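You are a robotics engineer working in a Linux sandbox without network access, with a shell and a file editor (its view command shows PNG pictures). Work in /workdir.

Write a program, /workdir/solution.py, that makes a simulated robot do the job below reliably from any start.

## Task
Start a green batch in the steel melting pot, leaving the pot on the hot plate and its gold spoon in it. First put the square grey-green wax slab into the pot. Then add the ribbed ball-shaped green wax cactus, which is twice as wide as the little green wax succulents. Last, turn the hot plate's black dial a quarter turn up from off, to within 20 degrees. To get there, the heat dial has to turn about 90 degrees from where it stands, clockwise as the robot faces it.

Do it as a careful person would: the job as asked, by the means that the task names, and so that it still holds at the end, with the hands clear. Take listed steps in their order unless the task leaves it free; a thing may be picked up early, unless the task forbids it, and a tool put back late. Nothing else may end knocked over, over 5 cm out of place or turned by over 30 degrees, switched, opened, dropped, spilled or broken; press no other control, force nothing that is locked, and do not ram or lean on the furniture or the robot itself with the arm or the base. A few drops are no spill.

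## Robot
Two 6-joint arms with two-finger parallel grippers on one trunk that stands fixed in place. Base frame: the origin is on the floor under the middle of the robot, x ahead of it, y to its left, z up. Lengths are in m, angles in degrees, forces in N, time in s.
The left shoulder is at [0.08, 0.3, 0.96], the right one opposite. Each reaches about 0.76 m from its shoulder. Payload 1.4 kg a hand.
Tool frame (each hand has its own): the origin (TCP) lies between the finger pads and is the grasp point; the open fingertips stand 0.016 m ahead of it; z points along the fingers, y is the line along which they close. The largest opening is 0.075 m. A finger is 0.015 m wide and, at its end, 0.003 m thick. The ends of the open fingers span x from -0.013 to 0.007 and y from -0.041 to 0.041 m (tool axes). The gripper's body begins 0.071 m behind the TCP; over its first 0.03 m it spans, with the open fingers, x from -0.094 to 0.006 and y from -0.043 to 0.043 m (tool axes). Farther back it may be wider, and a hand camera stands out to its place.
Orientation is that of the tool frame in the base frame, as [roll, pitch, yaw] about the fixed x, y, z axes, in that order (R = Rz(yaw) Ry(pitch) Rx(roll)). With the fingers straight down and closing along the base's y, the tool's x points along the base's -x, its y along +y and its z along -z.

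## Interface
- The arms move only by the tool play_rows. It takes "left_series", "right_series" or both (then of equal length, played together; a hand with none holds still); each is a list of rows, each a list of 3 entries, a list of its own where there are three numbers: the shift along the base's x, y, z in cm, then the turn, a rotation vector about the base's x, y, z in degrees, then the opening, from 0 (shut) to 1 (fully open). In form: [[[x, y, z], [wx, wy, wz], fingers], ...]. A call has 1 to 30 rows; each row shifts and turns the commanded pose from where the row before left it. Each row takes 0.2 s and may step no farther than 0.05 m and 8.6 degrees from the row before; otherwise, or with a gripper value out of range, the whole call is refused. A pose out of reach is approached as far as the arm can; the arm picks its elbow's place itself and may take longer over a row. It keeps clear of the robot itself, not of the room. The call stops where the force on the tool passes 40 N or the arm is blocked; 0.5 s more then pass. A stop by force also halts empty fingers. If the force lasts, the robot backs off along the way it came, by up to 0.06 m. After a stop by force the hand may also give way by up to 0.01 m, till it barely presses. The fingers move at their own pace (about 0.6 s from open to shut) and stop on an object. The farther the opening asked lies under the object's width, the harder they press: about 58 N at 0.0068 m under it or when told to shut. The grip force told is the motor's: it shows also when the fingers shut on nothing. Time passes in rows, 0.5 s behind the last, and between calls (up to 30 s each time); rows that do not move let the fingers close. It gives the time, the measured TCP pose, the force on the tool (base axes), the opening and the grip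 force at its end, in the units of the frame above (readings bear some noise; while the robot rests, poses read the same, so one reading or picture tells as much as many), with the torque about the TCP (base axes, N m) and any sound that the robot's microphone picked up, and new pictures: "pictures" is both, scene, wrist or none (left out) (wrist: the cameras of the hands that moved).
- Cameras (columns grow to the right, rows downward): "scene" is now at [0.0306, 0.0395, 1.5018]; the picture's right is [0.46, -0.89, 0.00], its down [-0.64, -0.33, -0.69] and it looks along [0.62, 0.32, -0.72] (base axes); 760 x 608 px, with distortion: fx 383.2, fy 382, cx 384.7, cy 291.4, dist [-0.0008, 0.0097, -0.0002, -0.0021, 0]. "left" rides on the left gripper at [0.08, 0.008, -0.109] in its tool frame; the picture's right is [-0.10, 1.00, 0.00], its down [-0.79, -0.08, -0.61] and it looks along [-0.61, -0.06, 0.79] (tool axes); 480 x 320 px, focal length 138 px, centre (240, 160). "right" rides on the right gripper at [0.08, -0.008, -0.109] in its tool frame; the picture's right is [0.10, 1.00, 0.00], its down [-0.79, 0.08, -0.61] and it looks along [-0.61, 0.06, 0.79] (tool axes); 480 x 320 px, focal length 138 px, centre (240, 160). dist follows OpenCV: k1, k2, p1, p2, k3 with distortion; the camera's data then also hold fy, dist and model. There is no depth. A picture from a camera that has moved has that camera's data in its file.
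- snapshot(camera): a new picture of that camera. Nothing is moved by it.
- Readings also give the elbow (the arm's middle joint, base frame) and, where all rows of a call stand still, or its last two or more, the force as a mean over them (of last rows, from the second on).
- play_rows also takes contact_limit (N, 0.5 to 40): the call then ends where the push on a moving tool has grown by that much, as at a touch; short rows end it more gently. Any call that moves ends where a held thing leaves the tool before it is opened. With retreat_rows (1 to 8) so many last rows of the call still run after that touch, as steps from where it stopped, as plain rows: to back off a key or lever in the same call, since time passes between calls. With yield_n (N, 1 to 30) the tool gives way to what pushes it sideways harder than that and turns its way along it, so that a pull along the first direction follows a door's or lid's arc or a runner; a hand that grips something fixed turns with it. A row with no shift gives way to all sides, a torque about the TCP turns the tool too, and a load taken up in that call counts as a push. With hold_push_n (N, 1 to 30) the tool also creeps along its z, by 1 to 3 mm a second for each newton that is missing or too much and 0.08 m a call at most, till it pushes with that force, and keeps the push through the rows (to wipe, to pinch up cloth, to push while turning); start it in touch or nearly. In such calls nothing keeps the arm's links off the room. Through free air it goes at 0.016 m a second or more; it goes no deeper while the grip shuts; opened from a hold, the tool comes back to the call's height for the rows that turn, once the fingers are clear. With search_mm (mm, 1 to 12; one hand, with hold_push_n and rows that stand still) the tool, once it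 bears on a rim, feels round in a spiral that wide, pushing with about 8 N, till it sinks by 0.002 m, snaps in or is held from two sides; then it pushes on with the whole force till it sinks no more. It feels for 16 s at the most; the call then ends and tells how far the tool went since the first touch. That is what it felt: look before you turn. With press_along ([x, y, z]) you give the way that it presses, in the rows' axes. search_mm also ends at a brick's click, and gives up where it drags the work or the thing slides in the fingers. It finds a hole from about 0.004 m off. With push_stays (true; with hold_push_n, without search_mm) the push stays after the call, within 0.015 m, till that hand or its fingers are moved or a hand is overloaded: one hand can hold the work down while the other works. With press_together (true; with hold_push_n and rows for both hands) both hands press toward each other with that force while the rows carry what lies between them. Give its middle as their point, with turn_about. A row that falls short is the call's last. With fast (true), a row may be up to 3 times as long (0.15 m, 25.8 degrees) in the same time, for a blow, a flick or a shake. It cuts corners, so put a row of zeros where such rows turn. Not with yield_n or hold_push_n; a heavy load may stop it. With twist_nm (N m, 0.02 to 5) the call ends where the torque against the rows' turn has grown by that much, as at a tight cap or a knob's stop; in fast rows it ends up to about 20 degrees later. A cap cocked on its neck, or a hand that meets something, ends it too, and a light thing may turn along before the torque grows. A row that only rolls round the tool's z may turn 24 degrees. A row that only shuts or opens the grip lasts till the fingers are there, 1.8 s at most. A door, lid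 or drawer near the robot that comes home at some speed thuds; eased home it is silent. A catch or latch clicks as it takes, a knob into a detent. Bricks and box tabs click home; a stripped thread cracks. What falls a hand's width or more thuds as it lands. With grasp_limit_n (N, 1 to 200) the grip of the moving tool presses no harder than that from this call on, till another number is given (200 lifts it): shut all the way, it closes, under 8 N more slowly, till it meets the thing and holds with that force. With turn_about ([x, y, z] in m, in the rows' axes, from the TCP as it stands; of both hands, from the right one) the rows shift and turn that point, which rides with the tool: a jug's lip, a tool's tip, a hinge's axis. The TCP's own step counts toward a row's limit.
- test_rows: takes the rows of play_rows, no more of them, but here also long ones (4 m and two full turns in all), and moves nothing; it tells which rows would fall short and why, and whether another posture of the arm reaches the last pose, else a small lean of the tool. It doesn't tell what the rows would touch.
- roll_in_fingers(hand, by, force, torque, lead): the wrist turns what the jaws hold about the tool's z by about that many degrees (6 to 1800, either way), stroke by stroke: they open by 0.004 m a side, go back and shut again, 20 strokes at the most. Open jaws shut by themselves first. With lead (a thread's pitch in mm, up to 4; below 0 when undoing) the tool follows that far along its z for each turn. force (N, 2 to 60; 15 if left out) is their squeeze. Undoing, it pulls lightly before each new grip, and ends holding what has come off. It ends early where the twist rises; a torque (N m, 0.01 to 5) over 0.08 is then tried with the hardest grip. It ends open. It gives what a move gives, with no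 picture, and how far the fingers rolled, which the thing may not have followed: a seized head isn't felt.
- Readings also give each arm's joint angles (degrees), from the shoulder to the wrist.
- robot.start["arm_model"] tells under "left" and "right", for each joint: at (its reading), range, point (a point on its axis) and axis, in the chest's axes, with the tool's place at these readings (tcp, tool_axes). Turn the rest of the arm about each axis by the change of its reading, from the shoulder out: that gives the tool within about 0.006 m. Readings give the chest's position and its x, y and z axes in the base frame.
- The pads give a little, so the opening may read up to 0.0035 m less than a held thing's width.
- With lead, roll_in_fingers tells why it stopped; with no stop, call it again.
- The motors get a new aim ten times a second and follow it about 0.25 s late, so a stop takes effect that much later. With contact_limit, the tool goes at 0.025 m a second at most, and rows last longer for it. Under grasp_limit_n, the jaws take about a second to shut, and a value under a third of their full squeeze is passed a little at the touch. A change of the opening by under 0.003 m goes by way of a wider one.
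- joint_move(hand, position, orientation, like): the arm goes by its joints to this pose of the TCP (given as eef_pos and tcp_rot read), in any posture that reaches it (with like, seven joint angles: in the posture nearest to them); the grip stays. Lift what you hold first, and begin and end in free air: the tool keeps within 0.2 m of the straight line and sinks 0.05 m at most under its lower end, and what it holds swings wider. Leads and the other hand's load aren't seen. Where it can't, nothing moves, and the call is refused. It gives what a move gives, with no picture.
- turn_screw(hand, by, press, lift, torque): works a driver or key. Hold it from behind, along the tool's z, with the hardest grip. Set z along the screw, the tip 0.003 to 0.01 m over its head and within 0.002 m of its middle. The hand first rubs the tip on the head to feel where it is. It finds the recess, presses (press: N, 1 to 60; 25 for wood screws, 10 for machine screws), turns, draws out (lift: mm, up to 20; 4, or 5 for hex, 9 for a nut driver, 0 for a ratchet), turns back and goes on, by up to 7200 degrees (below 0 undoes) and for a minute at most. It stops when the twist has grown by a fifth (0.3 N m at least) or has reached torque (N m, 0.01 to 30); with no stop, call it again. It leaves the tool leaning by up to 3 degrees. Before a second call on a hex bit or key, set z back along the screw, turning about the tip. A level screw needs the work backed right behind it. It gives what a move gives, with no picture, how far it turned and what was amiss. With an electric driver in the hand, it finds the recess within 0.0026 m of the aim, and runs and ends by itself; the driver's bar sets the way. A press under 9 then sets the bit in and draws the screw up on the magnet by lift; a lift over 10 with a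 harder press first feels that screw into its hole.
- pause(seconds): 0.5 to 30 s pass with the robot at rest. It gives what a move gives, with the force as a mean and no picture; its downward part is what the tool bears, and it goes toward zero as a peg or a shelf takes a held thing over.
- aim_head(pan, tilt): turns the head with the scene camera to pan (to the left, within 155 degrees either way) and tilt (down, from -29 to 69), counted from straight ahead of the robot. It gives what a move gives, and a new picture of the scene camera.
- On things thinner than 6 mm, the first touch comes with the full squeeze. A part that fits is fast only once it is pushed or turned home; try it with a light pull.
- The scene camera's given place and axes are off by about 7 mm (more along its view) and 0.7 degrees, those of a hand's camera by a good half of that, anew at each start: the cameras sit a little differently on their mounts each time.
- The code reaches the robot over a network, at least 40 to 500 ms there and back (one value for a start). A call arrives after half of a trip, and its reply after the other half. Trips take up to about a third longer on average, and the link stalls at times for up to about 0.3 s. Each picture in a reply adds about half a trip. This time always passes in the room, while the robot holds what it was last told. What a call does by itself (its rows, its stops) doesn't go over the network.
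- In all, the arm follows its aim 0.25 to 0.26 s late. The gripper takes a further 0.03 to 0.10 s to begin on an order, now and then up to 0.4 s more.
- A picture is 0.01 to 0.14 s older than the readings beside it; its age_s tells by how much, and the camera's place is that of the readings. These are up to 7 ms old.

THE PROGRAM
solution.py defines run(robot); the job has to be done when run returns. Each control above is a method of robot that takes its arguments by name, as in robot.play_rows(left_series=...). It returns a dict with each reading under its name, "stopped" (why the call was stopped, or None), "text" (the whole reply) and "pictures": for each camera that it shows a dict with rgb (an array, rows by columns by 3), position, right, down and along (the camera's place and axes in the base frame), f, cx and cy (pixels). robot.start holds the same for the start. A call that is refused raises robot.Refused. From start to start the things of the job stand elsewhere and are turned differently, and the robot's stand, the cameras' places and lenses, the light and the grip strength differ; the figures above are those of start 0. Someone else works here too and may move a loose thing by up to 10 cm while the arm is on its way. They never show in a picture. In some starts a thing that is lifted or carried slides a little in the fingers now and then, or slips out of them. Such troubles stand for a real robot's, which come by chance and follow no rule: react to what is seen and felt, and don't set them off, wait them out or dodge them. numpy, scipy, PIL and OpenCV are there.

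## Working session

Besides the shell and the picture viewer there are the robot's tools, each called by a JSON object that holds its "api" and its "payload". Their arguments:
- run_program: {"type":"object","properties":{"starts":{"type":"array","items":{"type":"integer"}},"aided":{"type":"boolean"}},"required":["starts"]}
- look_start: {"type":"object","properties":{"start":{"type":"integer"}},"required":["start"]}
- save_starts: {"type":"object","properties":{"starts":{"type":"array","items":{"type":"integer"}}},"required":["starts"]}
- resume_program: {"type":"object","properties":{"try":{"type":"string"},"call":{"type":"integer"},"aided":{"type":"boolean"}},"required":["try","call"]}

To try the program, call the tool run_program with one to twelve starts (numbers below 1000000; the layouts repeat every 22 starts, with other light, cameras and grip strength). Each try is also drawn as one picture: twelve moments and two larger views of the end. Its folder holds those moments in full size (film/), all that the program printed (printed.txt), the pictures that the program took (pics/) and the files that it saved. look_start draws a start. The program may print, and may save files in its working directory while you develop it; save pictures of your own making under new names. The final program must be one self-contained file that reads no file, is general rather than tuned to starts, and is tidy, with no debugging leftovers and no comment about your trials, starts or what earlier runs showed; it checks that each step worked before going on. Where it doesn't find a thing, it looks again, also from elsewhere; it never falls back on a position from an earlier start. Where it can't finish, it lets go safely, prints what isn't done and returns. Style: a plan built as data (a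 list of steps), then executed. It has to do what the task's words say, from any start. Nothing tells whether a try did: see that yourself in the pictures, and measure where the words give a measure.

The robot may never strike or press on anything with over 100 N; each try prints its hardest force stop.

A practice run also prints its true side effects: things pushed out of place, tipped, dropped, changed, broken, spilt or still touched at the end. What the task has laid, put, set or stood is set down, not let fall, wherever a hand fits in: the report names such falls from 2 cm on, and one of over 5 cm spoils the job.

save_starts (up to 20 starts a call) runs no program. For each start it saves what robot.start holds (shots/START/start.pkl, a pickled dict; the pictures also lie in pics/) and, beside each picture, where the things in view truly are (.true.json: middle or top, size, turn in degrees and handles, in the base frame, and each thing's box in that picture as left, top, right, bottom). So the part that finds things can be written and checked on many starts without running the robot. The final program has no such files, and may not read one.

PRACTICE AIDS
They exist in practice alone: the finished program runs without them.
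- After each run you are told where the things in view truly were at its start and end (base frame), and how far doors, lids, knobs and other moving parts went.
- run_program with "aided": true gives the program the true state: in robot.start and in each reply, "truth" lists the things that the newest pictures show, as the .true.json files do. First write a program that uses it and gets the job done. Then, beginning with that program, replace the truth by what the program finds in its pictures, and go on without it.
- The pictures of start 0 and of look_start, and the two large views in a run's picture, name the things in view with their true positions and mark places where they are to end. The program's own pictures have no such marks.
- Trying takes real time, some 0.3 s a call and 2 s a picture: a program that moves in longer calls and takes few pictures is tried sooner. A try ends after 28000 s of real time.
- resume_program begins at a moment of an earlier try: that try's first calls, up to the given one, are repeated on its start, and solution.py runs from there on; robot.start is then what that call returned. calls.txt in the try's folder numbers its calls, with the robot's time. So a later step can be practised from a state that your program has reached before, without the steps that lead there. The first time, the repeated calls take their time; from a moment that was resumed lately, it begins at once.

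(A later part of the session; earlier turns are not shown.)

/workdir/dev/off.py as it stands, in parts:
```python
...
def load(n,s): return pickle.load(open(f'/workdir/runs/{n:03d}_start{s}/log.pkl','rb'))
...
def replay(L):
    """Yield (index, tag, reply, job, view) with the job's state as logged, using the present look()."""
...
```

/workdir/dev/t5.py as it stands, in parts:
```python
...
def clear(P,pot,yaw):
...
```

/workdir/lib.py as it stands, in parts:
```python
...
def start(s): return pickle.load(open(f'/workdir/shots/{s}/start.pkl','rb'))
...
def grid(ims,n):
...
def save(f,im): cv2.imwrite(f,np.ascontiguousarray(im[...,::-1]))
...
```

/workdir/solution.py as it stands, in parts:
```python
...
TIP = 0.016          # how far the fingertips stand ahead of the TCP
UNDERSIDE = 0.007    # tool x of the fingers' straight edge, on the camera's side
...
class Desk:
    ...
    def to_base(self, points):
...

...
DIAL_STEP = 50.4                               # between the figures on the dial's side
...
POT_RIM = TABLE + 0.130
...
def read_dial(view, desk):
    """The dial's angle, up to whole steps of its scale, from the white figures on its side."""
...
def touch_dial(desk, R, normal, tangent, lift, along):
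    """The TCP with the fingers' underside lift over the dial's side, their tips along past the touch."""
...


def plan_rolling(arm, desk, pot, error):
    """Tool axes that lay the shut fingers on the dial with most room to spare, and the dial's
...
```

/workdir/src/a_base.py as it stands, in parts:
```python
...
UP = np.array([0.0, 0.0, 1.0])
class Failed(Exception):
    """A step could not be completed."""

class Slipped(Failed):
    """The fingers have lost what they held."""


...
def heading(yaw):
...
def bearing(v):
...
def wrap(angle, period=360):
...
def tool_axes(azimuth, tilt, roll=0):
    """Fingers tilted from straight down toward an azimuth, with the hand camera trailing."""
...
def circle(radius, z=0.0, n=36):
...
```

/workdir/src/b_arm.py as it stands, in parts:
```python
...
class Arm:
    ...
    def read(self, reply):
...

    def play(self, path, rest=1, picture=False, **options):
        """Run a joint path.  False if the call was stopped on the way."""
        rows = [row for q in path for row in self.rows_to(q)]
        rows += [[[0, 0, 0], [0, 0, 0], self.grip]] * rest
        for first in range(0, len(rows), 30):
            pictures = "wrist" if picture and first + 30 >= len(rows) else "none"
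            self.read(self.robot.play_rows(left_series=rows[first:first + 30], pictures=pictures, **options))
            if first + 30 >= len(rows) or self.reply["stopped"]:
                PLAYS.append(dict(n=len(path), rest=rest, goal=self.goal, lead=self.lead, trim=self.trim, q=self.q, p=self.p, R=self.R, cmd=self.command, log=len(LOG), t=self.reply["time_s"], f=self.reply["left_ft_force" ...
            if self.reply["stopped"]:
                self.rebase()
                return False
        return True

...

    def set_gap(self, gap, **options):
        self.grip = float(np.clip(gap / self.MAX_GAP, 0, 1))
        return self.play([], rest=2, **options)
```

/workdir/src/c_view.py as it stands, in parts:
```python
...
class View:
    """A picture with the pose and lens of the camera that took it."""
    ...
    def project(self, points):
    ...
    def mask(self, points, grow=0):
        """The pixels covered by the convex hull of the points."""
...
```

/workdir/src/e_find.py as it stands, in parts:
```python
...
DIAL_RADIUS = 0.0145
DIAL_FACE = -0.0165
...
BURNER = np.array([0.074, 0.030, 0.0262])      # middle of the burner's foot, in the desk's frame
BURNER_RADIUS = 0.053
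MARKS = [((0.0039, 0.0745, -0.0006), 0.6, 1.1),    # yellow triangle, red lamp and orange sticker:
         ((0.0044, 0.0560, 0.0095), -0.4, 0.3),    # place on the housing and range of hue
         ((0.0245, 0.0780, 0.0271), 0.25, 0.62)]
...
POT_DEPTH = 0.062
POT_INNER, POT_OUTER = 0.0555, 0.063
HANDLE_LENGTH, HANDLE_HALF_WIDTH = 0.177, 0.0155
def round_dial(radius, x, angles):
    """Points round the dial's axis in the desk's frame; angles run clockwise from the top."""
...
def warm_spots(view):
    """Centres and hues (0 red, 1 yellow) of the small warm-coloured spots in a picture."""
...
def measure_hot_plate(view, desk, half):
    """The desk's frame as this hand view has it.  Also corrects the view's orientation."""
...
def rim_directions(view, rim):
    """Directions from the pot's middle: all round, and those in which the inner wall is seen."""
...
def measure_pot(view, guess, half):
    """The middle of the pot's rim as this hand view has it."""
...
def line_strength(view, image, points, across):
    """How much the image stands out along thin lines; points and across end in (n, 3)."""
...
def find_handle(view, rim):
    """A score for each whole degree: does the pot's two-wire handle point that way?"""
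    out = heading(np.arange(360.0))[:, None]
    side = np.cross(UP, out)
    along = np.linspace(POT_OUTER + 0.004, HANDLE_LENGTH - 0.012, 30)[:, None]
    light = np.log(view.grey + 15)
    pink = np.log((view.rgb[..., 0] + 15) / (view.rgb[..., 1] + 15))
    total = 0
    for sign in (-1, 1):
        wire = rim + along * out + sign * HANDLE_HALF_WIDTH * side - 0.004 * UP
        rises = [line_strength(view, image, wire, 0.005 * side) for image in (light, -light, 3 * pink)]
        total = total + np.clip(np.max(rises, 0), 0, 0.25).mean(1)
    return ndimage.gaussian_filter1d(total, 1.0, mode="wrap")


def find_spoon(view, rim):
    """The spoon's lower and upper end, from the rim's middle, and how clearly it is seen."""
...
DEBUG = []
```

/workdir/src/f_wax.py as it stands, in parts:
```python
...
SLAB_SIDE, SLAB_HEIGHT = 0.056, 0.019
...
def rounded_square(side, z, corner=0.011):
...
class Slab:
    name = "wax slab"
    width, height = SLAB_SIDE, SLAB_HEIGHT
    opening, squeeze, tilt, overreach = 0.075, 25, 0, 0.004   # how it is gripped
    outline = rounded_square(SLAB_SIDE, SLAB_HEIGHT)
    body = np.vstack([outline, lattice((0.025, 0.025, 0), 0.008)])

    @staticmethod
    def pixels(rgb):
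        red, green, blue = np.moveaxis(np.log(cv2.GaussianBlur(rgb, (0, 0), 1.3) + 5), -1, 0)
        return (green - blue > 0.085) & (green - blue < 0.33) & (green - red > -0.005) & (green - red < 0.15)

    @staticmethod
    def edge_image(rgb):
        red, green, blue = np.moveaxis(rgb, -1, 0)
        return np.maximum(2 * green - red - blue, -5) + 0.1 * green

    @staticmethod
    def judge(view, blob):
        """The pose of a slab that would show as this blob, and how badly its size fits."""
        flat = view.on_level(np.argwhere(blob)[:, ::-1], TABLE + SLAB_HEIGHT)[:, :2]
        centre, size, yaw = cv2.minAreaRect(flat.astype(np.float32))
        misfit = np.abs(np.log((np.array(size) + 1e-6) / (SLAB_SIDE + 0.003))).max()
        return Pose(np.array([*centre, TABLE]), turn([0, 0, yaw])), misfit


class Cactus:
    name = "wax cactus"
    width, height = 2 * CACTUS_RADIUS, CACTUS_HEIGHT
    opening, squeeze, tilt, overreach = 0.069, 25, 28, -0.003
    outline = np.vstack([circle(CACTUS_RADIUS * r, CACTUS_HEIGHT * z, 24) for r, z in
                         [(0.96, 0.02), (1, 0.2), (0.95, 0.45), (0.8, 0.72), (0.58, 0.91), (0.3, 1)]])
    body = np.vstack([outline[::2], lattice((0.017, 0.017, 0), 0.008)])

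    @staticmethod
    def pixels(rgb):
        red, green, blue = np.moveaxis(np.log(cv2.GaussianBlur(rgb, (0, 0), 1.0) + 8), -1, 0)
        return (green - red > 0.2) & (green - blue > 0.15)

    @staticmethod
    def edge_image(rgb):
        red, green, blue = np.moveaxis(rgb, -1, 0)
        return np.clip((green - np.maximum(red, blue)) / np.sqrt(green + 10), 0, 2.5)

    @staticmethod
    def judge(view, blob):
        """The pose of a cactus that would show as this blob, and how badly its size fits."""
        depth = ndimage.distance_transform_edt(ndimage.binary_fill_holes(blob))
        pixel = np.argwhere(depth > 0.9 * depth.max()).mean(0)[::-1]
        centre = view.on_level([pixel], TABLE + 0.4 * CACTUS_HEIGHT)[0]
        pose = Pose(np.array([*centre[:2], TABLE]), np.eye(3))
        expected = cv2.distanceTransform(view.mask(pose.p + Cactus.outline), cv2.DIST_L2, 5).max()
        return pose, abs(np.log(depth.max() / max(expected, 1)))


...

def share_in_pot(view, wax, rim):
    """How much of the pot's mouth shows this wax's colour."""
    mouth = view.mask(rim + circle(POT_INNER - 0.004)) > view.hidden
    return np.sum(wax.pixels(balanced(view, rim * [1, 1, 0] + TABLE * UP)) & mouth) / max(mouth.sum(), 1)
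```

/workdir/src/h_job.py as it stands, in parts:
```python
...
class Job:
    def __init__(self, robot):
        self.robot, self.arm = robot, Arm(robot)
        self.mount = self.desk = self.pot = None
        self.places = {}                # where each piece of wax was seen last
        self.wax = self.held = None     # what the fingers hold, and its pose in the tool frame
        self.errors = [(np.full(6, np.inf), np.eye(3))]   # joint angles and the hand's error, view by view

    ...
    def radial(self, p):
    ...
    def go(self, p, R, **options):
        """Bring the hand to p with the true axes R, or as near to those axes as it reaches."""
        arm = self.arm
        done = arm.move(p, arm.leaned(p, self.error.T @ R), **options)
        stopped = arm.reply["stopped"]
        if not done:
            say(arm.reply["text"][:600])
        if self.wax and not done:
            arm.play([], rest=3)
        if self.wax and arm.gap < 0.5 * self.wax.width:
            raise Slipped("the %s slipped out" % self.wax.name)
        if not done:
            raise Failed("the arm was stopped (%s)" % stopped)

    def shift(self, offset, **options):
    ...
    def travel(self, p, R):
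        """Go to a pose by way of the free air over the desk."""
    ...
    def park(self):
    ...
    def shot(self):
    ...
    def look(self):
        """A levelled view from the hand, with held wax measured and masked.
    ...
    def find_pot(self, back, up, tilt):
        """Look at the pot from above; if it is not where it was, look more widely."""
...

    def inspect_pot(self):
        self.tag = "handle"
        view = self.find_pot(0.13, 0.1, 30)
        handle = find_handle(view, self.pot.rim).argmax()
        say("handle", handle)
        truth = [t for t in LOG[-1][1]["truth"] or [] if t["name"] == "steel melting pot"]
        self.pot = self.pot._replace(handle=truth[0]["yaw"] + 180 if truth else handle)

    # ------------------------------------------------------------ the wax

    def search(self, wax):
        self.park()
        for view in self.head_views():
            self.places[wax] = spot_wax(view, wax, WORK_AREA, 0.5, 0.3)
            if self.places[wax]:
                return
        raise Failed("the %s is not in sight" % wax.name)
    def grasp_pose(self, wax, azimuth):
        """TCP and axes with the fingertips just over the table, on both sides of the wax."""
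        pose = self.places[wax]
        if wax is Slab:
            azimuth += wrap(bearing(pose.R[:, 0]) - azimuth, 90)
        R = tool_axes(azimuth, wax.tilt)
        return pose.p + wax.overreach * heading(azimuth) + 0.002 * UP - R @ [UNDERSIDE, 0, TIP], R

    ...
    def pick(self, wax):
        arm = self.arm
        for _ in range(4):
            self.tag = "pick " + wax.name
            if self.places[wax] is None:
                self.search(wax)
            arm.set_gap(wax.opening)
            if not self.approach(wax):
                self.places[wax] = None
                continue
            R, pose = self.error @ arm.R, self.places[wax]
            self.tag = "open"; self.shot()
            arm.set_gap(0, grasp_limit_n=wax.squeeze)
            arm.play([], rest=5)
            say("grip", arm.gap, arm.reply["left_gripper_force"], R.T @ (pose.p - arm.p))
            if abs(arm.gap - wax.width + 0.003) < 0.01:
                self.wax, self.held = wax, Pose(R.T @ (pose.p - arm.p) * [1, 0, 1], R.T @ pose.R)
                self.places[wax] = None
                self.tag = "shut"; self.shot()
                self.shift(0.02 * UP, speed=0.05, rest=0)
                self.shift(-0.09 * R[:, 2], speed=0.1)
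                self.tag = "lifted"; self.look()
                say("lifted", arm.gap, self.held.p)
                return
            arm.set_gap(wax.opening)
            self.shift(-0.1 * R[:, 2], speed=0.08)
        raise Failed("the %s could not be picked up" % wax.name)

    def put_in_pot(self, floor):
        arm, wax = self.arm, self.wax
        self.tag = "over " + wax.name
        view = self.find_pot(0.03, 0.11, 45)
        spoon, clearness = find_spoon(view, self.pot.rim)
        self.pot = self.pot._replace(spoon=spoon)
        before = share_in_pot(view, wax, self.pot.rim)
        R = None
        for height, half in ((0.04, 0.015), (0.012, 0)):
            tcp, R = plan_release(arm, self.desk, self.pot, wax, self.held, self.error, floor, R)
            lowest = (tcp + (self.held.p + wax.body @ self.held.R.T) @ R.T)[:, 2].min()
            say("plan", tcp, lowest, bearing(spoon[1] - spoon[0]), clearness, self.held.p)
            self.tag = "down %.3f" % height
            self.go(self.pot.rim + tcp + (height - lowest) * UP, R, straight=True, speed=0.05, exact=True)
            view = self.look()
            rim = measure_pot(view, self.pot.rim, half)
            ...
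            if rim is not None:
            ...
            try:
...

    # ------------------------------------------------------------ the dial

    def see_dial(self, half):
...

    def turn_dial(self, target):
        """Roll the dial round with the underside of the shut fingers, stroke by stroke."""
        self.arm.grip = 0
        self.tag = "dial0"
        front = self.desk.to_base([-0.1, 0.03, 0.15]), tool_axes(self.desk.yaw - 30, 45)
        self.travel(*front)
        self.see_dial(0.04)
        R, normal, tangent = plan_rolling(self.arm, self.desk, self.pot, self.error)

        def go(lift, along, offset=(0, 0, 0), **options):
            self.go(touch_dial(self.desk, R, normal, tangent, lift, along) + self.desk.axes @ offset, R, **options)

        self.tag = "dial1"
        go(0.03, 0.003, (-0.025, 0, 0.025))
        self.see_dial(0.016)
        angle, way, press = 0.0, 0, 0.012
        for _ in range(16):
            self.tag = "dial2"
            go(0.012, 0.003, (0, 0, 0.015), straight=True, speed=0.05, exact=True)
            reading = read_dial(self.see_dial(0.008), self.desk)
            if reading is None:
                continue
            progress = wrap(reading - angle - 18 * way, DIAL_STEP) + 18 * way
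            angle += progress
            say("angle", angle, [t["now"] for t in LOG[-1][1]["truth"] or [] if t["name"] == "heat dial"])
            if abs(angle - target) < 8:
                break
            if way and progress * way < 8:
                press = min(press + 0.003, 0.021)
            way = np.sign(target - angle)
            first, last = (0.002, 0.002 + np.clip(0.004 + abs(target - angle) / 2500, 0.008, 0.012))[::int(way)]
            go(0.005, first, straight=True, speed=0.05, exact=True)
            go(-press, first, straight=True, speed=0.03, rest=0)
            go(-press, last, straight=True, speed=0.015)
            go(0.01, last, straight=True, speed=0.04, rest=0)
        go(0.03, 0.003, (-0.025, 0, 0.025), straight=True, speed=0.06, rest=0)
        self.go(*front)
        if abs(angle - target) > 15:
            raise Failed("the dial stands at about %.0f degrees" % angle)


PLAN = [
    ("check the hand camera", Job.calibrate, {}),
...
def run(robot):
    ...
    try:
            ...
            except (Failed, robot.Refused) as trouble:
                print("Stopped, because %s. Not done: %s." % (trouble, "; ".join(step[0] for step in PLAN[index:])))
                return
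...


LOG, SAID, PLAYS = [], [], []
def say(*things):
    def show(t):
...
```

View /tmp/a.png

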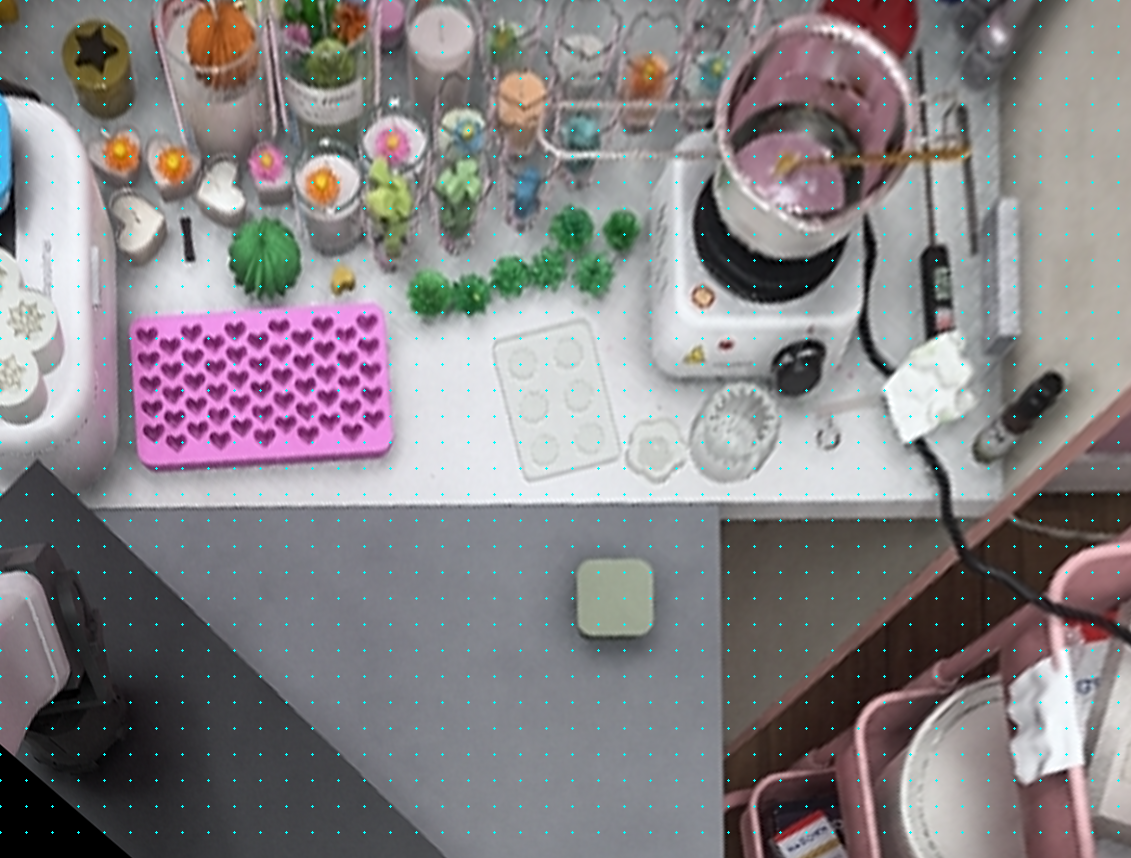

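```bash
cd /workdir; python - <<'E'
s=open('src/e_find.py').read()
s=s.replace('''    total = 0
    for sign in (-1, 1):
        wire = rim + along * out + sign * HANDLE_HALF_WIDTH * side - 0.004 * UP
        rises = [line_strength(view, image, wire, 0.005 * side) for image in (light, -light, 3 * pink)]
        total = total + np.clip(np.max(rises, 0), 0, 0.25).mean(1)
    return ndimage.gaussian_filter1d(total, 1.0, mode="wrap")
''','''    wires = []
    for sign in (-1, 1):
        wire = rim + along * out + sign * HANDLE_HALF_WIDTH * side - 0.004 * UP
        rises = [line_strength(view, image, wire, 0.005 * side) for image in (light, -light, 3 * pink)]
        wires.append(ndimage.maximum_filter1d(np.clip(np.max(rises, 0), 0, 0.25).mean(1), 3, mode="wrap"))
    return ndimage.gaussian_filter1d(np.minimum(*wires), 1.0, mode="wrap")
''')
open('src/e_find.py','w').write(s)
s=open('src/f_wax.py').read()
a=s.index('def share_in_pot')
s=s[:a]+'''def green_in_pot(view, rim):
    """How green the contents of the pot look."""
    red, green, blue = np.moveaxis(np.log(view.rgb + 10), -1, 0)
    contents = view.mask(rim + circle(0.035, 0.02 - POT_DEPTH)) & view.mask(rim + circle(POT_INNER - 0.003))
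    return np.percentile((green - (red + blue) / 2)[contents > view.hidden], 70)


'''
open('src/f_wax.py','w').write(s)
E
cat > dev/runs.py <<'E'
exec(open('/workdir/dev/off.py').read())
import re,os
def runs(*ns): return [(n,int(re.search(r'start(\d+)',d).group(1))) for n in ns for d in sorted(glob.glob(f'/workdir/runs/{n:03d}_start*')) if os.path.exists(d+'/log.pkl')]
def tr(o,name): return next((x for x in o.get('truth') or [] if x['name']==name),None)
E
python - <<'E'
exec(open('/workdir/dev/runs.py').read())
for n,s in runs(13,14,16):
    L=load(n,s);out=[]
    for i,t,o,J,v in replay(L):
        if t=='handle':
            rim=measure_pot(v,J.pot.rim,0.03);sc=find_handle(v,rim);b=sc.argmax();far=np.abs(wrap(np.arange(360)-b))>12
            out.append('handle %d (%d) %.2f/%.2f'%(b,(tr(o,'steel melting pot')['yaw']+180)%360,sc[b],sc[far].max()))
        if t.startswith(('over','check')):
            rim=measure_pot(v,J.pot.rim,0.03)
            if rim is not None:
                sp,cl=find_spoon(v,rim);out.append('%s %.2f [%.0f %.2f]'%(t[0]+t[-1],green_in_pot(v,rim),bearing(sp[1]-sp[0]),cl))
    print(n,s,*out)
E
```

```text
13 0 handle 136 (137) 0.08/0.06 ob -0.09 [-84 0.39] cb 0.08 [-82 0.25] os 0.08 [-82 0.25] cs 0.53 [-91 0.30]
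13 14 handle 210 (207) 0.17/0.07 ob -0.11 [-14 0.20] cb 0.09 [-11 0.13] os 0.09 [-19 0.13] cs 0.52 [-22 0.14]
13 16 handle 175 (175) 0.18/0.07 ob -0.10 [-52 0.21] cb 0.09 [-50 0.24]
13 17 handle 181 (179) 0.13/0.06 ob -0.09 [-43 0.24] cb 0.11 [-45 0.21]
13 19 handle 127 (129) 0.13/0.05 ob -0.13 [-98 0.33] cb 0.08 [-101 0.28] os 0.08 [-101 0.29] cs 0.51 [-98 0.25]
13 4 handle 141 (144) 0.20/0.09 ob -0.10 [-79 0.39] cb 0.07 [-79 0.29] cs 0.52 [-88 0.28]
14 17 handle 180 (179) 0.12/0.05 ob -0.08 [-45 0.30] os 0.11 [-48 0.14] cs 0.52 [-53 0.23]
14 4 handle 140 (144) 0.18/0.09 ob -0.12 [-81 0.39] cb 0.09 [-84 0.28] os 0.09 [-84 0.28] cs 0.52 [-80 0.28]
16 22 handle 136 (137) 0.11/0.05 ob -0.10 [-85 0.37] cb 0.05 [-90 0.29] os 0.05 [-90 0.30] cs 0.53 [-92 0.30]
16 23 handle 136 (137) 0.12/0.05 ob -0.12 [-85 0.33] cb 0.06 [-88 0.29] os 0.05 [-88 0.29] cs 0.49 [-95 0.26]
16 25 handle 136 (137) 0.11/0.05 ob -0.12 [-87 0.35] cb 0.08 [-87 0.25] os 0.08 [-87 0.25] cs 0.49 [-92 0.29]
16 28 handle 137 (137) 0.16/0.05 ob -0.10 [-84 0.36] cb 0.09 [-90 0.25] os 0.10 [-84 0.26] cs 0.54 [-92 0.30]
16 39 handle 180 (179) 0.19/0.09 ob -0.09 [-46 0.34] cb 0.10 [-46 0.26] os 0.11 [-48 0.26] cs 0.53 [-49 0.22]
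16 42 handle 136 (137) 0.16/0.07 ob -0.11 [-86 0.35] cb 0.07 [-88 0.31] os 0.07 [-86 0.31] cs 0.53 [-91 0.25]
```

```bash
cd /workdir; python - <<'E'
exec(open('/workdir/dev/runs.py').read())
ims=[]
for n,s in runs(13,14,16):
    L=load(n,s);out=[]
    sv=View([o for t,o in L if t=='scene'][0]['pictures']['scene'])
    for i,t,o,J,v in replay(L):
        if t=='handle':
            a=find_handle(sv,J.pot.rim);rim=measure_pot(v,J.pot.rim,0.03);h=find_handle(v,rim)
            for sc in (a,h,a+h):
                b=sc.argmax();far=np.abs(wrap(np.arange(360)-b))>12
                out.append(' %d %.2f/%.2f@%d'%(b,sc[b],sc[far].max(),(sc*far).argmax()))
            print(n,s,(tr(o,'steel melting pot')['yaw']+180)%360,*out)
            if s in (0,22,14,19): ims.append(cv2.resize(v.rgb[::-1,::-1].astype(np.uint8),None,fx=1.5,fy=1.5))
            break
save('/tmp/a.png',grid(ims,2))
E
```

```text
13 0 137.0  225 0.05/0.05@131  136 0.08/0.06@12  136 0.12/0.10@13
13 14 207.0  208 0.19/0.08@349  210 0.17/0.07@224  208 0.32/0.13@350
13 16 175.0  174 0.18/0.06@349  175 0.18/0.07@153  174 0.36/0.12@190
13 17 179.0  178 0.10/0.04@338  181 0.13/0.06@162  181 0.20/0.09@162
13 19 129.0  128 0.07/0.05@216  127 0.13/0.05@146  127 0.20/0.10@216
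13 4 144.0  147 0.09/0.06@14  141 0.20/0.09@127  141 0.23/0.12@15
14 17 179.0  178 0.13/0.05@340  180 0.12/0.05@161  179 0.21/0.09@162
14 4 144.0  143 0.12/0.06@14  140 0.18/0.09@126  141 0.25/0.13@127
16 22 137.0  136 0.08/0.05@1  136 0.11/0.05@196  136 0.19/0.08@226
16 23 137.0  138 0.11/0.06@122  136 0.12/0.05@180  137 0.23/0.10@122
16 25 137.0  136 0.07/0.05@224  136 0.11/0.05@123  136 0.19/0.08@123
16 28 137.0  229 0.05/0.05@136  137 0.16/0.05@206  137 0.21/0.08@14
16 39 179.0  178 0.11/0.05@348  180 0.19/0.09@356  179 0.26/0.13@358
16 42 137.0  134 0.05/0.05@230  136 0.16/0.07@7  135 0.20/0.10@230
```

View /tmp/a.png

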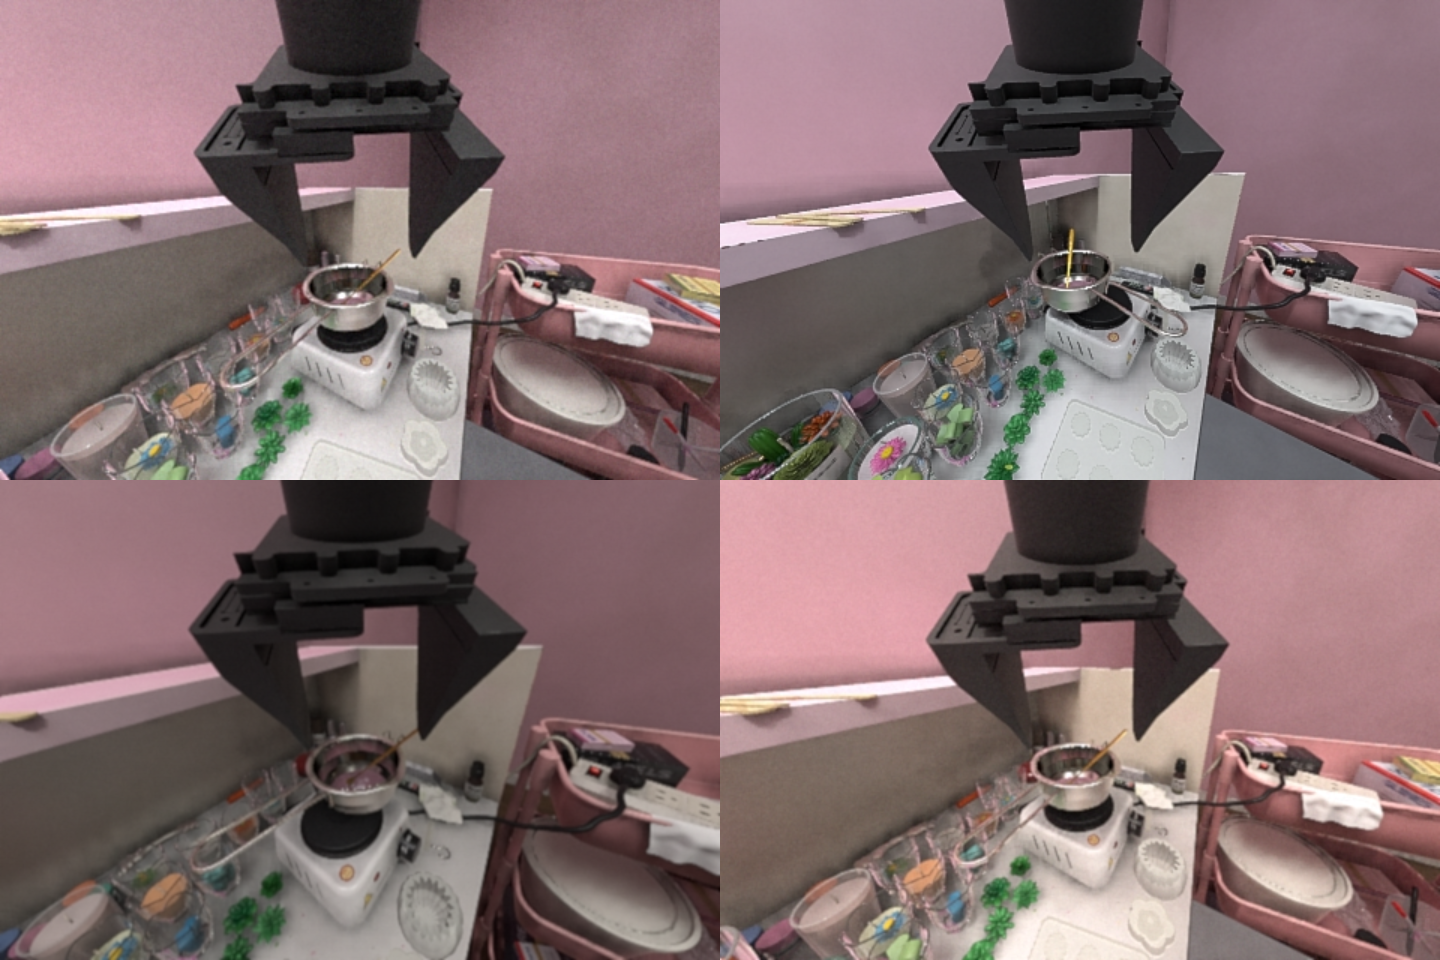

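```bash
cd /workdir; python - <<'E'
s=open('src/a_base.py').read()
s=s.replace('''class Slipped(Failed):
    """The fingers have lost what they held."""
''','''class Interrupted(Failed):
    """A move ended early, or the fingers lost what they held.  Worth another try."""
''')
open('src/a_base.py','w').write(s)

s=open('src/b_arm.py').read()
s=s.replace('''    def set_gap(self''','''    def relax(self):
        """Drop the lead, which the jolt of a grip would turn into a step."""
        self.lead = np.zeros(6)
        self.play([self.goal], rest=0)

    def set_gap(self''')
s=s.replace("def play(self, path, rest=1, picture=False, **options):","def play(self, path, rest=1, **options):")
s=s.replace('''            pictures = "wrist" if picture and first + 30 >= len(rows) else "none"
''','').replace("pictures=pictures, **options","pictures=\"none\", **options")
open('src/b_arm.py','w').write(s)

s=open('src/f_wax.py').read()
s=s.replace("    opening, squeeze, tilt, overreach = 0.075, 25, 0, 0.004   # how it is gripped","    opening, squeeze, tilt = 0.075, 25, 0   # how it is gripped\n    overreach, clearance = 0.004, 0.002     # of the fingertips: past its middle, over its underside")
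s=s.replace("    opening, squeeze, tilt, overreach = 0.069, 25, 28, -0.003","    opening, squeeze, tilt = 0.069, 20, 28\n    overreach, clearance = -0.004, 0.0")
open('src/f_wax.py','w').write(s)

s=open('src/h_job.py').read()
s=s.replace('''        self.errors = [''','''        self.picked_at = None           # the hand's pose when it took that wax
        self.greenness = None           # of the pot's contents
        self.errors = [''')
s=s.replace('''            raise Slipped("the %s slipped out" % self.wax.name)
        if not done:
            raise Failed("the arm was stopped (%s)" % stopped)''','''            name, self.wax, self.held = self.wax.name, None, None
            raise Interrupted("the %s slipped out" % name)
        if not done:
            raise Interrupted("the arm was stopped (%s)" % stopped)''')
s=s.replace('''        if not done:
            say(arm.reply["text"][:600])
''','''        if not done:
            say("STOP", stopped, arm.p, arm.reply["left_ft_force"], arm.gap)
''')
a=s.index("    def inspect_pot");b=s.index("    # ------------------------------------------------------------ the wax")
s=s[:a]+'''    def look_into_pot(self):
        """Update the pot and its spoon.  Gives the view."""
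        view = self.find_pot(0.03, 0.11, 45)
        spoon, clearness = find_spoon(view, self.pot.rim)
        if clearness > 0.1 or self.pot.spoon is None:
            self.pot = self.pot._replace(spoon=spoon)
        say("spoon", bearing(spoon[1] - spoon[0]), clearness, green_in_pot(view, self.pot.rim))
        return view

    def inspect_pot(self):
        self.tag = "handle"
        scores = 0
        for pose in ((0.14, 0.09, 30), (0.09, 0.13, 30)):
            view = self.find_pot(*pose)
            scores = scores + find_handle(view, self.pot.rim)
        in_the_way = np.abs(wrap(np.arange(360) - self.radial(self.pot.rim))) > 70
        self.pot = self.pot._replace(handle=np.argmax(scores * in_the_way))
        say("handle", self.pot.handle, scores[self.pot.handle], (scores * in_the_way * (np.abs(wrap(np.arange(360) - self.pot.handle)) > 12)).max())
        self.tag = "empty"
        view = self.look_into_pot()
        self.greenness = green_in_pot(view, self.pot.rim)

'''+s[b:]
s=s.replace("+ 0.002 * UP - R @ [UNDERSIDE, 0, TIP], R","+ wax.clearance * UP - R @ [UNDERSIDE, 0, TIP], R")
s=s.replace('''            arm.set_gap(0, grasp_limit_n''','''            arm.relax()
            arm.set_gap(0, grasp_limit_n''')
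s=s.replace("                self.places[wax] = None\n                self.tag = \"shut\"","                self.places[wax], self.picked_at = None, (arm.p, R)\n                self.tag = \"shut\"")
a=s.index("        view = self.find_pot(0.03, 0.11, 45)\n        spoon, clearness = find_spoon(view, self.pot.rim)\n        self.pot = self.pot._replace(spoon=spoon)");b=s.index("        R = None\n")
s=s[:a]+"        self.look_into_pot()\n"+s[b:]
s=s.replace('say("plan", tcp, lowest, bearing(spoon[1] - spoon[0]), clearness, self.held.p)','say("plan", tcp, lowest, self.held.p)')
a=s.index("        self.wax = self.held = None\n        arm.set_gap(wax.width + 0.007)");b=s.index("    # ------------------------------------------------------------ the dial")
s=s[:a]+'''        self.let_go()

    def let_go(self):
        self.arm.set_gap(self.wax.width + 0.007)
        self.arm.play([], rest=3)
        self.wax = self.held = None
        self.tag = "released"; self.shot()
        self.shift(0.07 * UP, speed=0.05, rest=0)

    def add(self, wax, floor):
        """Bring the wax into the pot, and go on until the pot shows it."""
        for _ in range(6):
            try:
                if not self.wax:
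                    self.pick(wax)
                self.put_in_pot(floor)
            except Interrupted as trouble:
                print("Trying again, because %s." % trouble)
                self.tag = "trouble"; self.shot()
                if self.wax or self.arm.p[2] < POT_RIM - POT_DEPTH:
                    continue
            self.tag = "check " + wax.name
            view = self.look_into_pot()
            greenness = green_in_pot(view, self.pot.rim)
            if greenness > self.greenness + wax.greener:
                self.greenness = greenness
                return
        raise Failed("the %s did not get into the pot" % wax.name)

    def give_up(self):
        """Put back what the fingers hold, and take the hand away."""
        try:
            if self.wax:
                self.travel(*self.picked_at)
                self.let_go()
            self.park()
        except (Failed, self.robot.Refused):
            print("The hand could not be taken away.")

'''+s[b:]
a=s.index("    def turn_dial");b=s.index("PLAN = [")
s=s[:a]+'''    def turn_dial(self, target):
        """Roll the dial round with the underside of the shut fingers, stroke by stroke."""
        self.arm.grip = 0
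        self.tag = "dial0"
        front = self.desk.to_base([-0.1, 0.03, 0.15]), tool_axes(self.desk.yaw - 30, 45)
        self.travel(*front)
        self.see_dial(0.04)
        R, normal, tangent = plan_rolling(self.arm, self.desk, self.pot, self.error)

        def go(lift, along, offset=(0, 0, 0), **options):
            self.go(touch_dial(self.desk, R, normal, tangent, lift, along) + self.desk.axes @ offset, R, **options)

        def stroke(first, last, press):
            try:
                go(0.005, first, straight=True, speed=0.05, exact=True)
                go(-press, first, straight=True, speed=0.03, rest=0)
                go(-press, last, straight=True, speed=0.015)
                go(0.01, last, straight=True, speed=0.04, rest=0)
            except Interrupted as trouble:
                print("Trying again, because %s." % trouble)

        try:
            self.tag = "dial1"
            go(0.03, 0.003, (-0.025, 0, 0.025))
            self.see_dial(0.016)
            angle, expected, press, length = 0.0, 0.0, 0.012, 0.009
            for attempt in range(24):
                self.tag = "dial2"
                go(0.012, 0.003, (0, 0, 0.015 + 0.003 * (attempt % 2)), straight=True, speed=0.05, exact=True)
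                reading = read_dial(self.see_dial(0.008), self.desk)
                if reading is None:
                    continue
                progress = wrap(reading - angle - expected, DIAL_STEP) + expected
                angle += progress
                say("angle", angle, [t["now"] for t in LOG[-1][1]["truth"] or [] if t["name"] == "heat dial"], press * 1000, length * 1000)
                if abs(angle - target) < 8:
                    return
                if expected:
                    press = min(press + 0.003 * (progress / expected < 0.5), 0.021)
                    length = np.clip(length * 20 / max(abs(progress), 1), 0.007, 0.012)
                expected = 17 * np.sign(target - angle)
                length = min(length, 0.006 + abs(target - angle) / 3500)
                stroke(*(0.002, 0.002 + length)[::int(np.sign(expected))], press)
            raise Failed("the dial stands at about %.0f degrees" % angle)
        finally:
            go(0.03, 0.003, (-0.025, 0, 0.025), straight=True, speed=0.06, rest=0)
            self.go(*front)


'''+s[b:]
s=s.replace('''                print("Stopped, because''','''                job.give_up()
                print("Stopped, because''')
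open('src/h_job.py','w').write(s)
s=open('src/f_wax.py').read()
s=s.replace("    outline = rounded_square(SLAB_SIDE, SLAB_HEIGHT)\n","    greener = 0.07                          # least change in the pot's look that it makes\n    outline = rounded_square(SLAB_SIDE, SLAB_HEIGHT)\n")
s=s.replace("    overreach, clearance = -0.004, 0.0\n","    overreach, clearance = -0.004, 0.0\n    greener = 0.15\n")
open('src/f_wax.py','w').write(s)
E
cat src/[a-y]_*.py > solution.py; python -c "import solution"; cat dev/mock.py | head -50
```

```text
import sys,pickle,numpy as np,json
sys.path.insert(0,'/workdir');import lib
from scipy.spatial.transform import Rotation as Rot
import runpy,os
G=runpy.run_path('/workdir/solution.py')
class Robot:
    class Refused(Exception): pass
    def __init__(s,n):
        s.start=lib.start(n);s.start['truth']=list(lib.truth(n).values());s.o=dict(s.start);s.o['stopped']=None
        s.arm=G['Arm'](s);s.p=s.arm.p;s.R=s.arm.R;s.q=s.arm.q;s.n=0
    def play_rows(s,left_series,**k):
        assert len(left_series)<=30
        for d,w,g in left_series:
            assert np.linalg.norm(d)<=5 and np.linalg.norm(w)<=8.6
            s.p=s.p+np.array(d)/100;s.R=Rot.from_rotvec(w,degrees=True).as_matrix()@s.R
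        s.q,e=s.arm.inverse(s.p,s.R,s.q);s.n+=1
        if e>.004: print('miss',e,s.p)
        s.o=dict(s.o,left_eef_pos=s.p.tolist(),left_tcp_rot=Rot.from_matrix(s.R).as_euler('xyz',degrees=True).tolist());s.o['left_joint angles']=np.insert(s.q,2,0).tolist();return s.o
    def snapshot(s,**k): return s.o
    def aim_head(s,**k): return s.o
    def pause(s,**k): return s.o
os.chdir('/tmp')
for n in map(int,sys.argv[1:]):
    r=Robot(n);G['run'](r);print(n,'ok',r.n)
```

{"api": "run_program", "payload": {"starts": [100], "aided": true}}

```text
start 100: the program ran to its end; ended at 232 s after 162 calls; force stops 0; side effects: none; picture: runs/017_start100/film.png
truly, at the start (base frame, m): grey-green wax slab middle [0.509, 0.085, 0.759], turned -45.0 degrees; steel melting pot middle [0.726, 0.212, 0.849], turned -43.0 degrees; green wax cactus middle [0.511, 0.448, 0.764], turned -37.0 degrees; heat dial middle [0.716, 0.103, 0.778], turned to 0.0 degrees (shut 0.0, open 252.0); pink heart mould middle [0.442, 0.384, 0.756], turned -42.0 degrees; seven-cup succulent mould middle [0.3, 0.494, 0.836], turned -35.0 degrees; rose-shaped wax succulent middle [0.579, 0.342, 0.759], turned -45.0 degrees; tulip glass of lime hearts middle [0.584, 0.387, 0.777], turned 6.0 degrees; sage wax heart middle [0.616, 0.359, 0.803], turned 144.0 degrees; pointed wax succulent middle [0.601, 0.321, 0.758], turned -45.0 degrees; tool case lid middle [0.352, 0.529, 0.815], turned to -0.0 degrees (shut 0.0, open 100.0); flat daisy mould middle [0.59, 0.221, 0.755], turned -32.0 degrees; orange daisy glass candle middle [0.569, 0.436, 0.771], turned -45.0 degrees; black plastic spacer middle [0.484, 0.502, 0.753], turned -129.0 degrees; white tool case middle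 [0.352, 0.529, 0.778], turned -45.0 degrees; tulip glass of sage hearts middle [0.627, 0.362, 0.777], turned -11.0 degrees
truly, at the end (base frame, m): grey-green wax slab middle [0.748, 0.185, 0.829], turned 5.0 degrees; steel melting pot middle [0.721, 0.21, 0.849], turned -36.0 degrees; green wax cactus middle [0.733, 0.181, 0.853], turned -81.0 degrees; heat dial middle [0.716, 0.103, 0.778], turned to 85.6 degrees (shut 0.0, open 252.0); white tissue middle [0.657, -0.203, 0.794], its own corners [[0.62, -0.227, 0.772], [0.653, -0.244, 0.779], [0.7, -0.181, 0.784], [0.67, -0.171, 0.763]], 47% lying open; vanilla oil bottle cap middle [0.389, 0.757, 1.055], turned -135.0 degrees; seven-cup succulent mould middle [0.3, 0.494, 0.836], turned -35.0 degrees; vanilla oil bottle middle [0.389, 0.757, 1.018], turned -135.0 degrees; gloves box middle [0.626, -0.457, 0.752], turned -34.0 degrees; steel weighing dish middle [0.477, 0.704, 1.01], turned -45.0 degrees; blue silicone tub middle [0.377, 0.582, 0.838], turned -45.0 degrees; tool case lid middle [0.352, 0.529, 0.815], turned to -0.0 degrees (shut 0.0, open 100.0); dye chips box middle [0.667, -0.495, 0.791], turned -56.0 degrees; power strip middle [0.725, -0.266, 0.767], turned -62.0 degrees; cotton wicks box middle [0.72, -0.274, 0.737], turned -37.0 degrees; hot plate plug middle [0.746, -0.241, 0.794], turned -62.0 degrees
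truly, parts that move: heat dial turns from 0 (shut) to 252 (open) degrees: 0 at the start, 0 to 85.6 on the way, 85.6 at the end; tool case lid turns from 0 (shut) to 100 (open) degrees: -0 at the start, -0 to -0 on the way, -0 at the end; kitchen scale tare button slides from 0 (shut) to 2 (open) mm: -0 at the start, -0 to -0 on the way, -0 at the end
Done.
```

```bash
cd /workdir; cp -r src keep/src_017; cut -c1-170 runs/017_start100/say.txt; python - <<'E'
exec(open('/workdir/dev/runs.py').read())
L=load(17,100)
for i,(t,o) in enumerate(L):
    p=tr(o,'steel melting pot')
    if p and t.startswith(('over','down','half','bottom','rel','check','dial0')): print(i,t,p['centre'],p['yaw'],p['tilt'],[(w['centre'],w['tilt']) for w in (tr(o,'grey-green wax slab'),tr(o,'green wax cactus')) if w and w['centre'][2]>.8])
E
```

```text
survey 45.500 [0.714,0.118,0.778] 0.85842603 [0.744,0.192,0.88]   | [0.63]
pot [11.4,-5.0,-8.5] [1.5,2.6,-1.5]   | [[0.03,0.47,1.33],[0.19,0.39],0.71,(0.7,[0.9,2.5,0.5])]
pot [-2.7,-8.7,3.1] [1.6,3.3,-1.8]   | [0.72,(0.61,[4.8,1.8,-1.4])]
handle 136 0.1892106 0.076550834   | []
pot [0.7,2.2,4.0] [2.4,3.0,-0.8]   | [0.73,(0.58,[2.2,2.2,-0.5])]
spoon -82.410 0.3727921 -0.06399174   | []
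look 0.120 [4.7,-5.2,-1.2] [3.3,-0.3,-3.2]   | [[0.05],(1.0,0.96,-0.001),(1.0,0.96,-0.001)]
look 0.045 [1.4,0.7,-0.0] [3.7,-0.4,-3.5]   | [[0.05],(1.0,0.98,-0.001),(1.0,0.98,-0.001)]
grip 0.054 21.400 [12.3,1.6,19.7]   | []
lifted 0.054 [12.5,-0.4,20.2]   | [('held',0.93,[-0.5,-0.7,1.0,-0.4,2.3,0.7])]
pot [1.5,3.1,0.1] [2.0,3.1,-1.5]   | [('held',0.51,[-0.1,0.2,3.0,-0.0,-0.8,-0.3]),0.71,(0.59,[4.5,3.1,-1.4])]
spoon -80.237 0.36570302 -0.08734703   | []
plan [-6.3,1.2,-2.4] -0.044 [12.2,-0.3,23.4]   | [((0),(59),(0))]
down 0.040 [-8.4,-3.1,3.3] [1.5,4.0,-1.1] [0.3,-0.8,83.6]   | [('held',0.64,[-1.7,0.2,1.3,0.3,1.2,0.3]),0.61,(0.47,[-2.4,1.4,0.3])]
plan [-7.0,1.2,-3.6] -0.044 [11.0,-0.2,24.4]   | [((0),(56),(0))]
down 0.012 [-2.6,-0.6,-1.0] [1.5,4.0,-1.1] [0.5,0.4,55.3]   | [('held',0.69,[1.0,-0.2,-2.6,0.1,2.4,0.1]),(0.48,[-2.6,-0.6,-1.0])]
bottom [2.0,0.6,5.6] [1.4,0.4,2.4]   | []
pot [16.5,3.6,-6.2] [2.2,3.1,-1.5]   | [0.74,(0.71,[3.0,3.6,-1.7])]
spoon -78.178 0.36537513 0.074962616   | []
look 0.120 [15.7,-0.8,-2.7] [3.2,2.2,-3.4]   | [[0.14],(0.9,0.86,-0.003),(0.9,0.87,-0.003)]
look 0.045 [0.3,-1.8,0.8] [2.9,2.0,-3.3]   | [[0.2],(0.65,0.88,-0.002),(0.65,0.89,-0.002)]
grip 0.051 17.500 [6.8,-0.0,19.5]   | []
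lifted 0.051 [9.5,-1.0,18.2]   | [('held',0.63,[0.6,-1.1,-0.4,-0.1,6.3,0.4])]
pot [-9.7,-2.7,5.3] [2.3,3.3,-0.8]   | [('held',0.81,[-0.8,0.8,2.8,0.0,3.9,-0.3]),0.72,(0.62,[2.3,1.8,0.8])]
spoon -74.170 0.35188767 0.07651067   | []
plan [-6.6,2.7,-4.1] -0.030 [9.9,-0.3,20.3]   | [((-10),(56),(0))]
down 0.040 [-11.8,3.9,2.7] [1.2,3.4,-1.0] [-0.3,1.6,68.0]   | [('held',0.78,[-1.6,0.0,1.1,-0.0,2.6,-0.1]),0.56,(0.44,[0.2,2.4,-0.3])]
plan [-7.7,3.0,-5.7] -0.030 [9.2,-0.2,20.9]   | [((-10),(53),(0))]
down 0.012 [-3.4,-2.3,-0.2] [1.1,3.5,-0.9] [-0.0,-0.3,40.2]   | [('held',0.68,[-0.7,-0.2,0.1,-0.3,1.9,1.3]),(0.41,[-3.4,-2.3,-0.2])]
bottom [2.3,-1.4,9.6] [0.9,0.3,1.3]   | []
pot [23.5,1.5,-9.2] [2.3,3.2,-0.6]   | [0.69,(0.76,[5.5,3.0,-3.2])]
spoon -75.178 0.355128 0.47771713   | []
dial0 [2.9,-13.1,2.2] [5.1,1.4,-2.1]   | [(4,1.39)]
dial1 [-17.2,12.0,11.4] [0.1,4.5,-0.8]   | [(((40),(28)),(0.018)),(2,0.67)]
dial2 [6.3,6.5,-11.2] [1.5,4.1,1.1]   | [(2,0.65)]
dial2 [-1.1,-0.5,2.1] [3.4,4.1,0.4]   | [0.3,(2,0.67)]
angle 11.626 [0.0] 12.000 9.000   | [0.72]
dial2 [1.3,-4.3,0.3] [4.1,3.6,0.2]   | [(2,0.74)]
angle 15.738 [12.8] 12.000 9.000   | [0.5]
dial2 [4.3,-4.2,-0.2] [4.7,2.9,0.2]   | [(2,0.8)]
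angle 31.410 [23.3] 15.000 12.000   | [0.6]
dial2 [6.5,-9.0,-1.0] [5.3,0.4,-0.8]   | [(2,1.12)]
angle 44.444 [47.0] 15.000 12.000   | [0.68]
dial2 [-1.0,0.5,0.3] [5.1,0.8,-1.4]   | [(2,1.12)]
angle 59.063 [58.9] 15.000 12.000   | [0.71]
dial2 [1.2,-0.8,0.0] [5.3,-0.1,-1.4]   | [(2,1.11)]
angle 66.906 [68.5] 15.000 12.000   | [0.73]
dial2 [0.4,0.7,0.5] [5.4,-0.0,-1.6]   | [(2,1.14)]
angle 81.938 [83.6] 18.000 12.000   | [0.74]
dial2 [-0.8,-0.6,0.0] [5.4,-0.1,-1.5]   | [(2,1.14)]
angle 84.346 [85.6] 18.000 8.304   | [0.78]
11 over wax slab [0.726, 0.212, 0.849] -43.0 0 [([0.724, 0.18, 0.969], 52)]
12 down 0.040 [0.726, 0.212, 0.849] -43.0 0 [([0.749, 0.181, 0.941], 57)]
13 down 0.012 [0.726, 0.212, 0.849] -43.0 0 [([0.739, 0.181, 0.915], 53)]
14 half [0.726, 0.212, 0.849] -42.0 0 [([0.737, 0.18, 0.878], 52)]
15 bottom [0.726, 0.212, 0.849] -42.0 0 [([0.738, 0.181, 0.865], 53)]
16 released [0.723, 0.211, 0.849] -40.0 1 [([0.749, 0.185, 0.83], 1)]
17 check wax slab [0.724, 0.211, 0.849] -40.0 0 [([0.75, 0.185, 0.829], 0)]
23 over wax cactus [0.724, 0.211, 0.849] -40.0 0 [([0.75, 0.185, 0.829], 0), ([0.726, 0.183, 0.977], 31)]
24 down 0.040 [0.724, 0.211, 0.849] -40.0 0 [([0.75, 0.185, 0.829], 0), ([0.743, 0.18, 0.934], 32)]
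25 down 0.012 [0.724, 0.211, 0.849] -40.0 0 [([0.75, 0.185, 0.829], 0), ([0.73, 0.185, 0.907], 27)]
26 half [0.724, 0.211, 0.849] -40.0 0 [([0.75, 0.185, 0.829], 0), ([0.726, 0.183, 0.884], 27)]
27 bottom [0.723, 0.211, 0.849] -39.0 0 [([0.749, 0.185, 0.829], 0), ([0.729, 0.182, 0.878], 28)]
28 released [0.72, 0.209, 0.849] -37.0 2 [([0.748, 0.185, 0.83], 2), ([0.732, 0.18, 0.853], 2)]
29 check wax cactus [0.721, 0.21, 0.849] -36.0 0 [([0.748, 0.185, 0.829], 0), ([0.733, 0.181, 0.853], 0)]
30 dial0 [0.721, 0.21, 0.849] -36.0 0 [([0.748, 0.185, 0.829], 0), ([0.733, 0.181, 0.853], 0)]
```

```bash
cd /workdir; python - <<'E'
exec(open('/workdir/dev/runs.py').read())
L=load(17,100);ims=[]
for i,t,o,J,v in replay(L):
    if i in (11,12,13,25):
        rim=measure_pot(v,J.pot.rim,0.015);a,w=rim_directions(v,rim)
        ims.append(show(v,[rim+POT_INNER*w-.002*UP,rim+POT_OUTER*a-.001*UP],half=80,k=2.4,txt=f'{i} {t}'))
    if i in (30,31,32,33,35,36,37,38):
        DEBUG.clear();d=measure_hot_plate(v,J.desk,0.016) or J.desk
        ring=np.arange(0,360,15.)
        ims.append(show(v,[d.to_base(round_dial(DIAL_RADIUS,DIAL_FACE,ring)),d.to_base(BURNER+BURNER_RADIUS*heading(np.arange(100,241,10.))),d.to_base([m[0] for m in MARKS])],c=d.to_base([0,.03,0]),half=80,k=2.4,txt=f'{i} {t} {DEBUG}'))
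        w=warm_spots(v);print(i,[(v.project(d.to_base(m[0]))).round().tolist() for m in MARKS],w[np.linalg.norm(w[:,:2]-v.project(d.to_base(MARKS[0][0])),axis=1)<60].round(2).tolist())
save('/tmp/a.png',grid(ims,4))
E
```

```text
Traceback (most recent call last):
  File "<stdin>", line 5, in <module>
  File "/workdir/src/e_find.py", line 150, in rim_directions
    far = bearing(rim - view.pos)
                  ~~~~^~~~~~~~~~
TypeError: unsupported operand type(s) for -: 'NoneType' and 'float'
```

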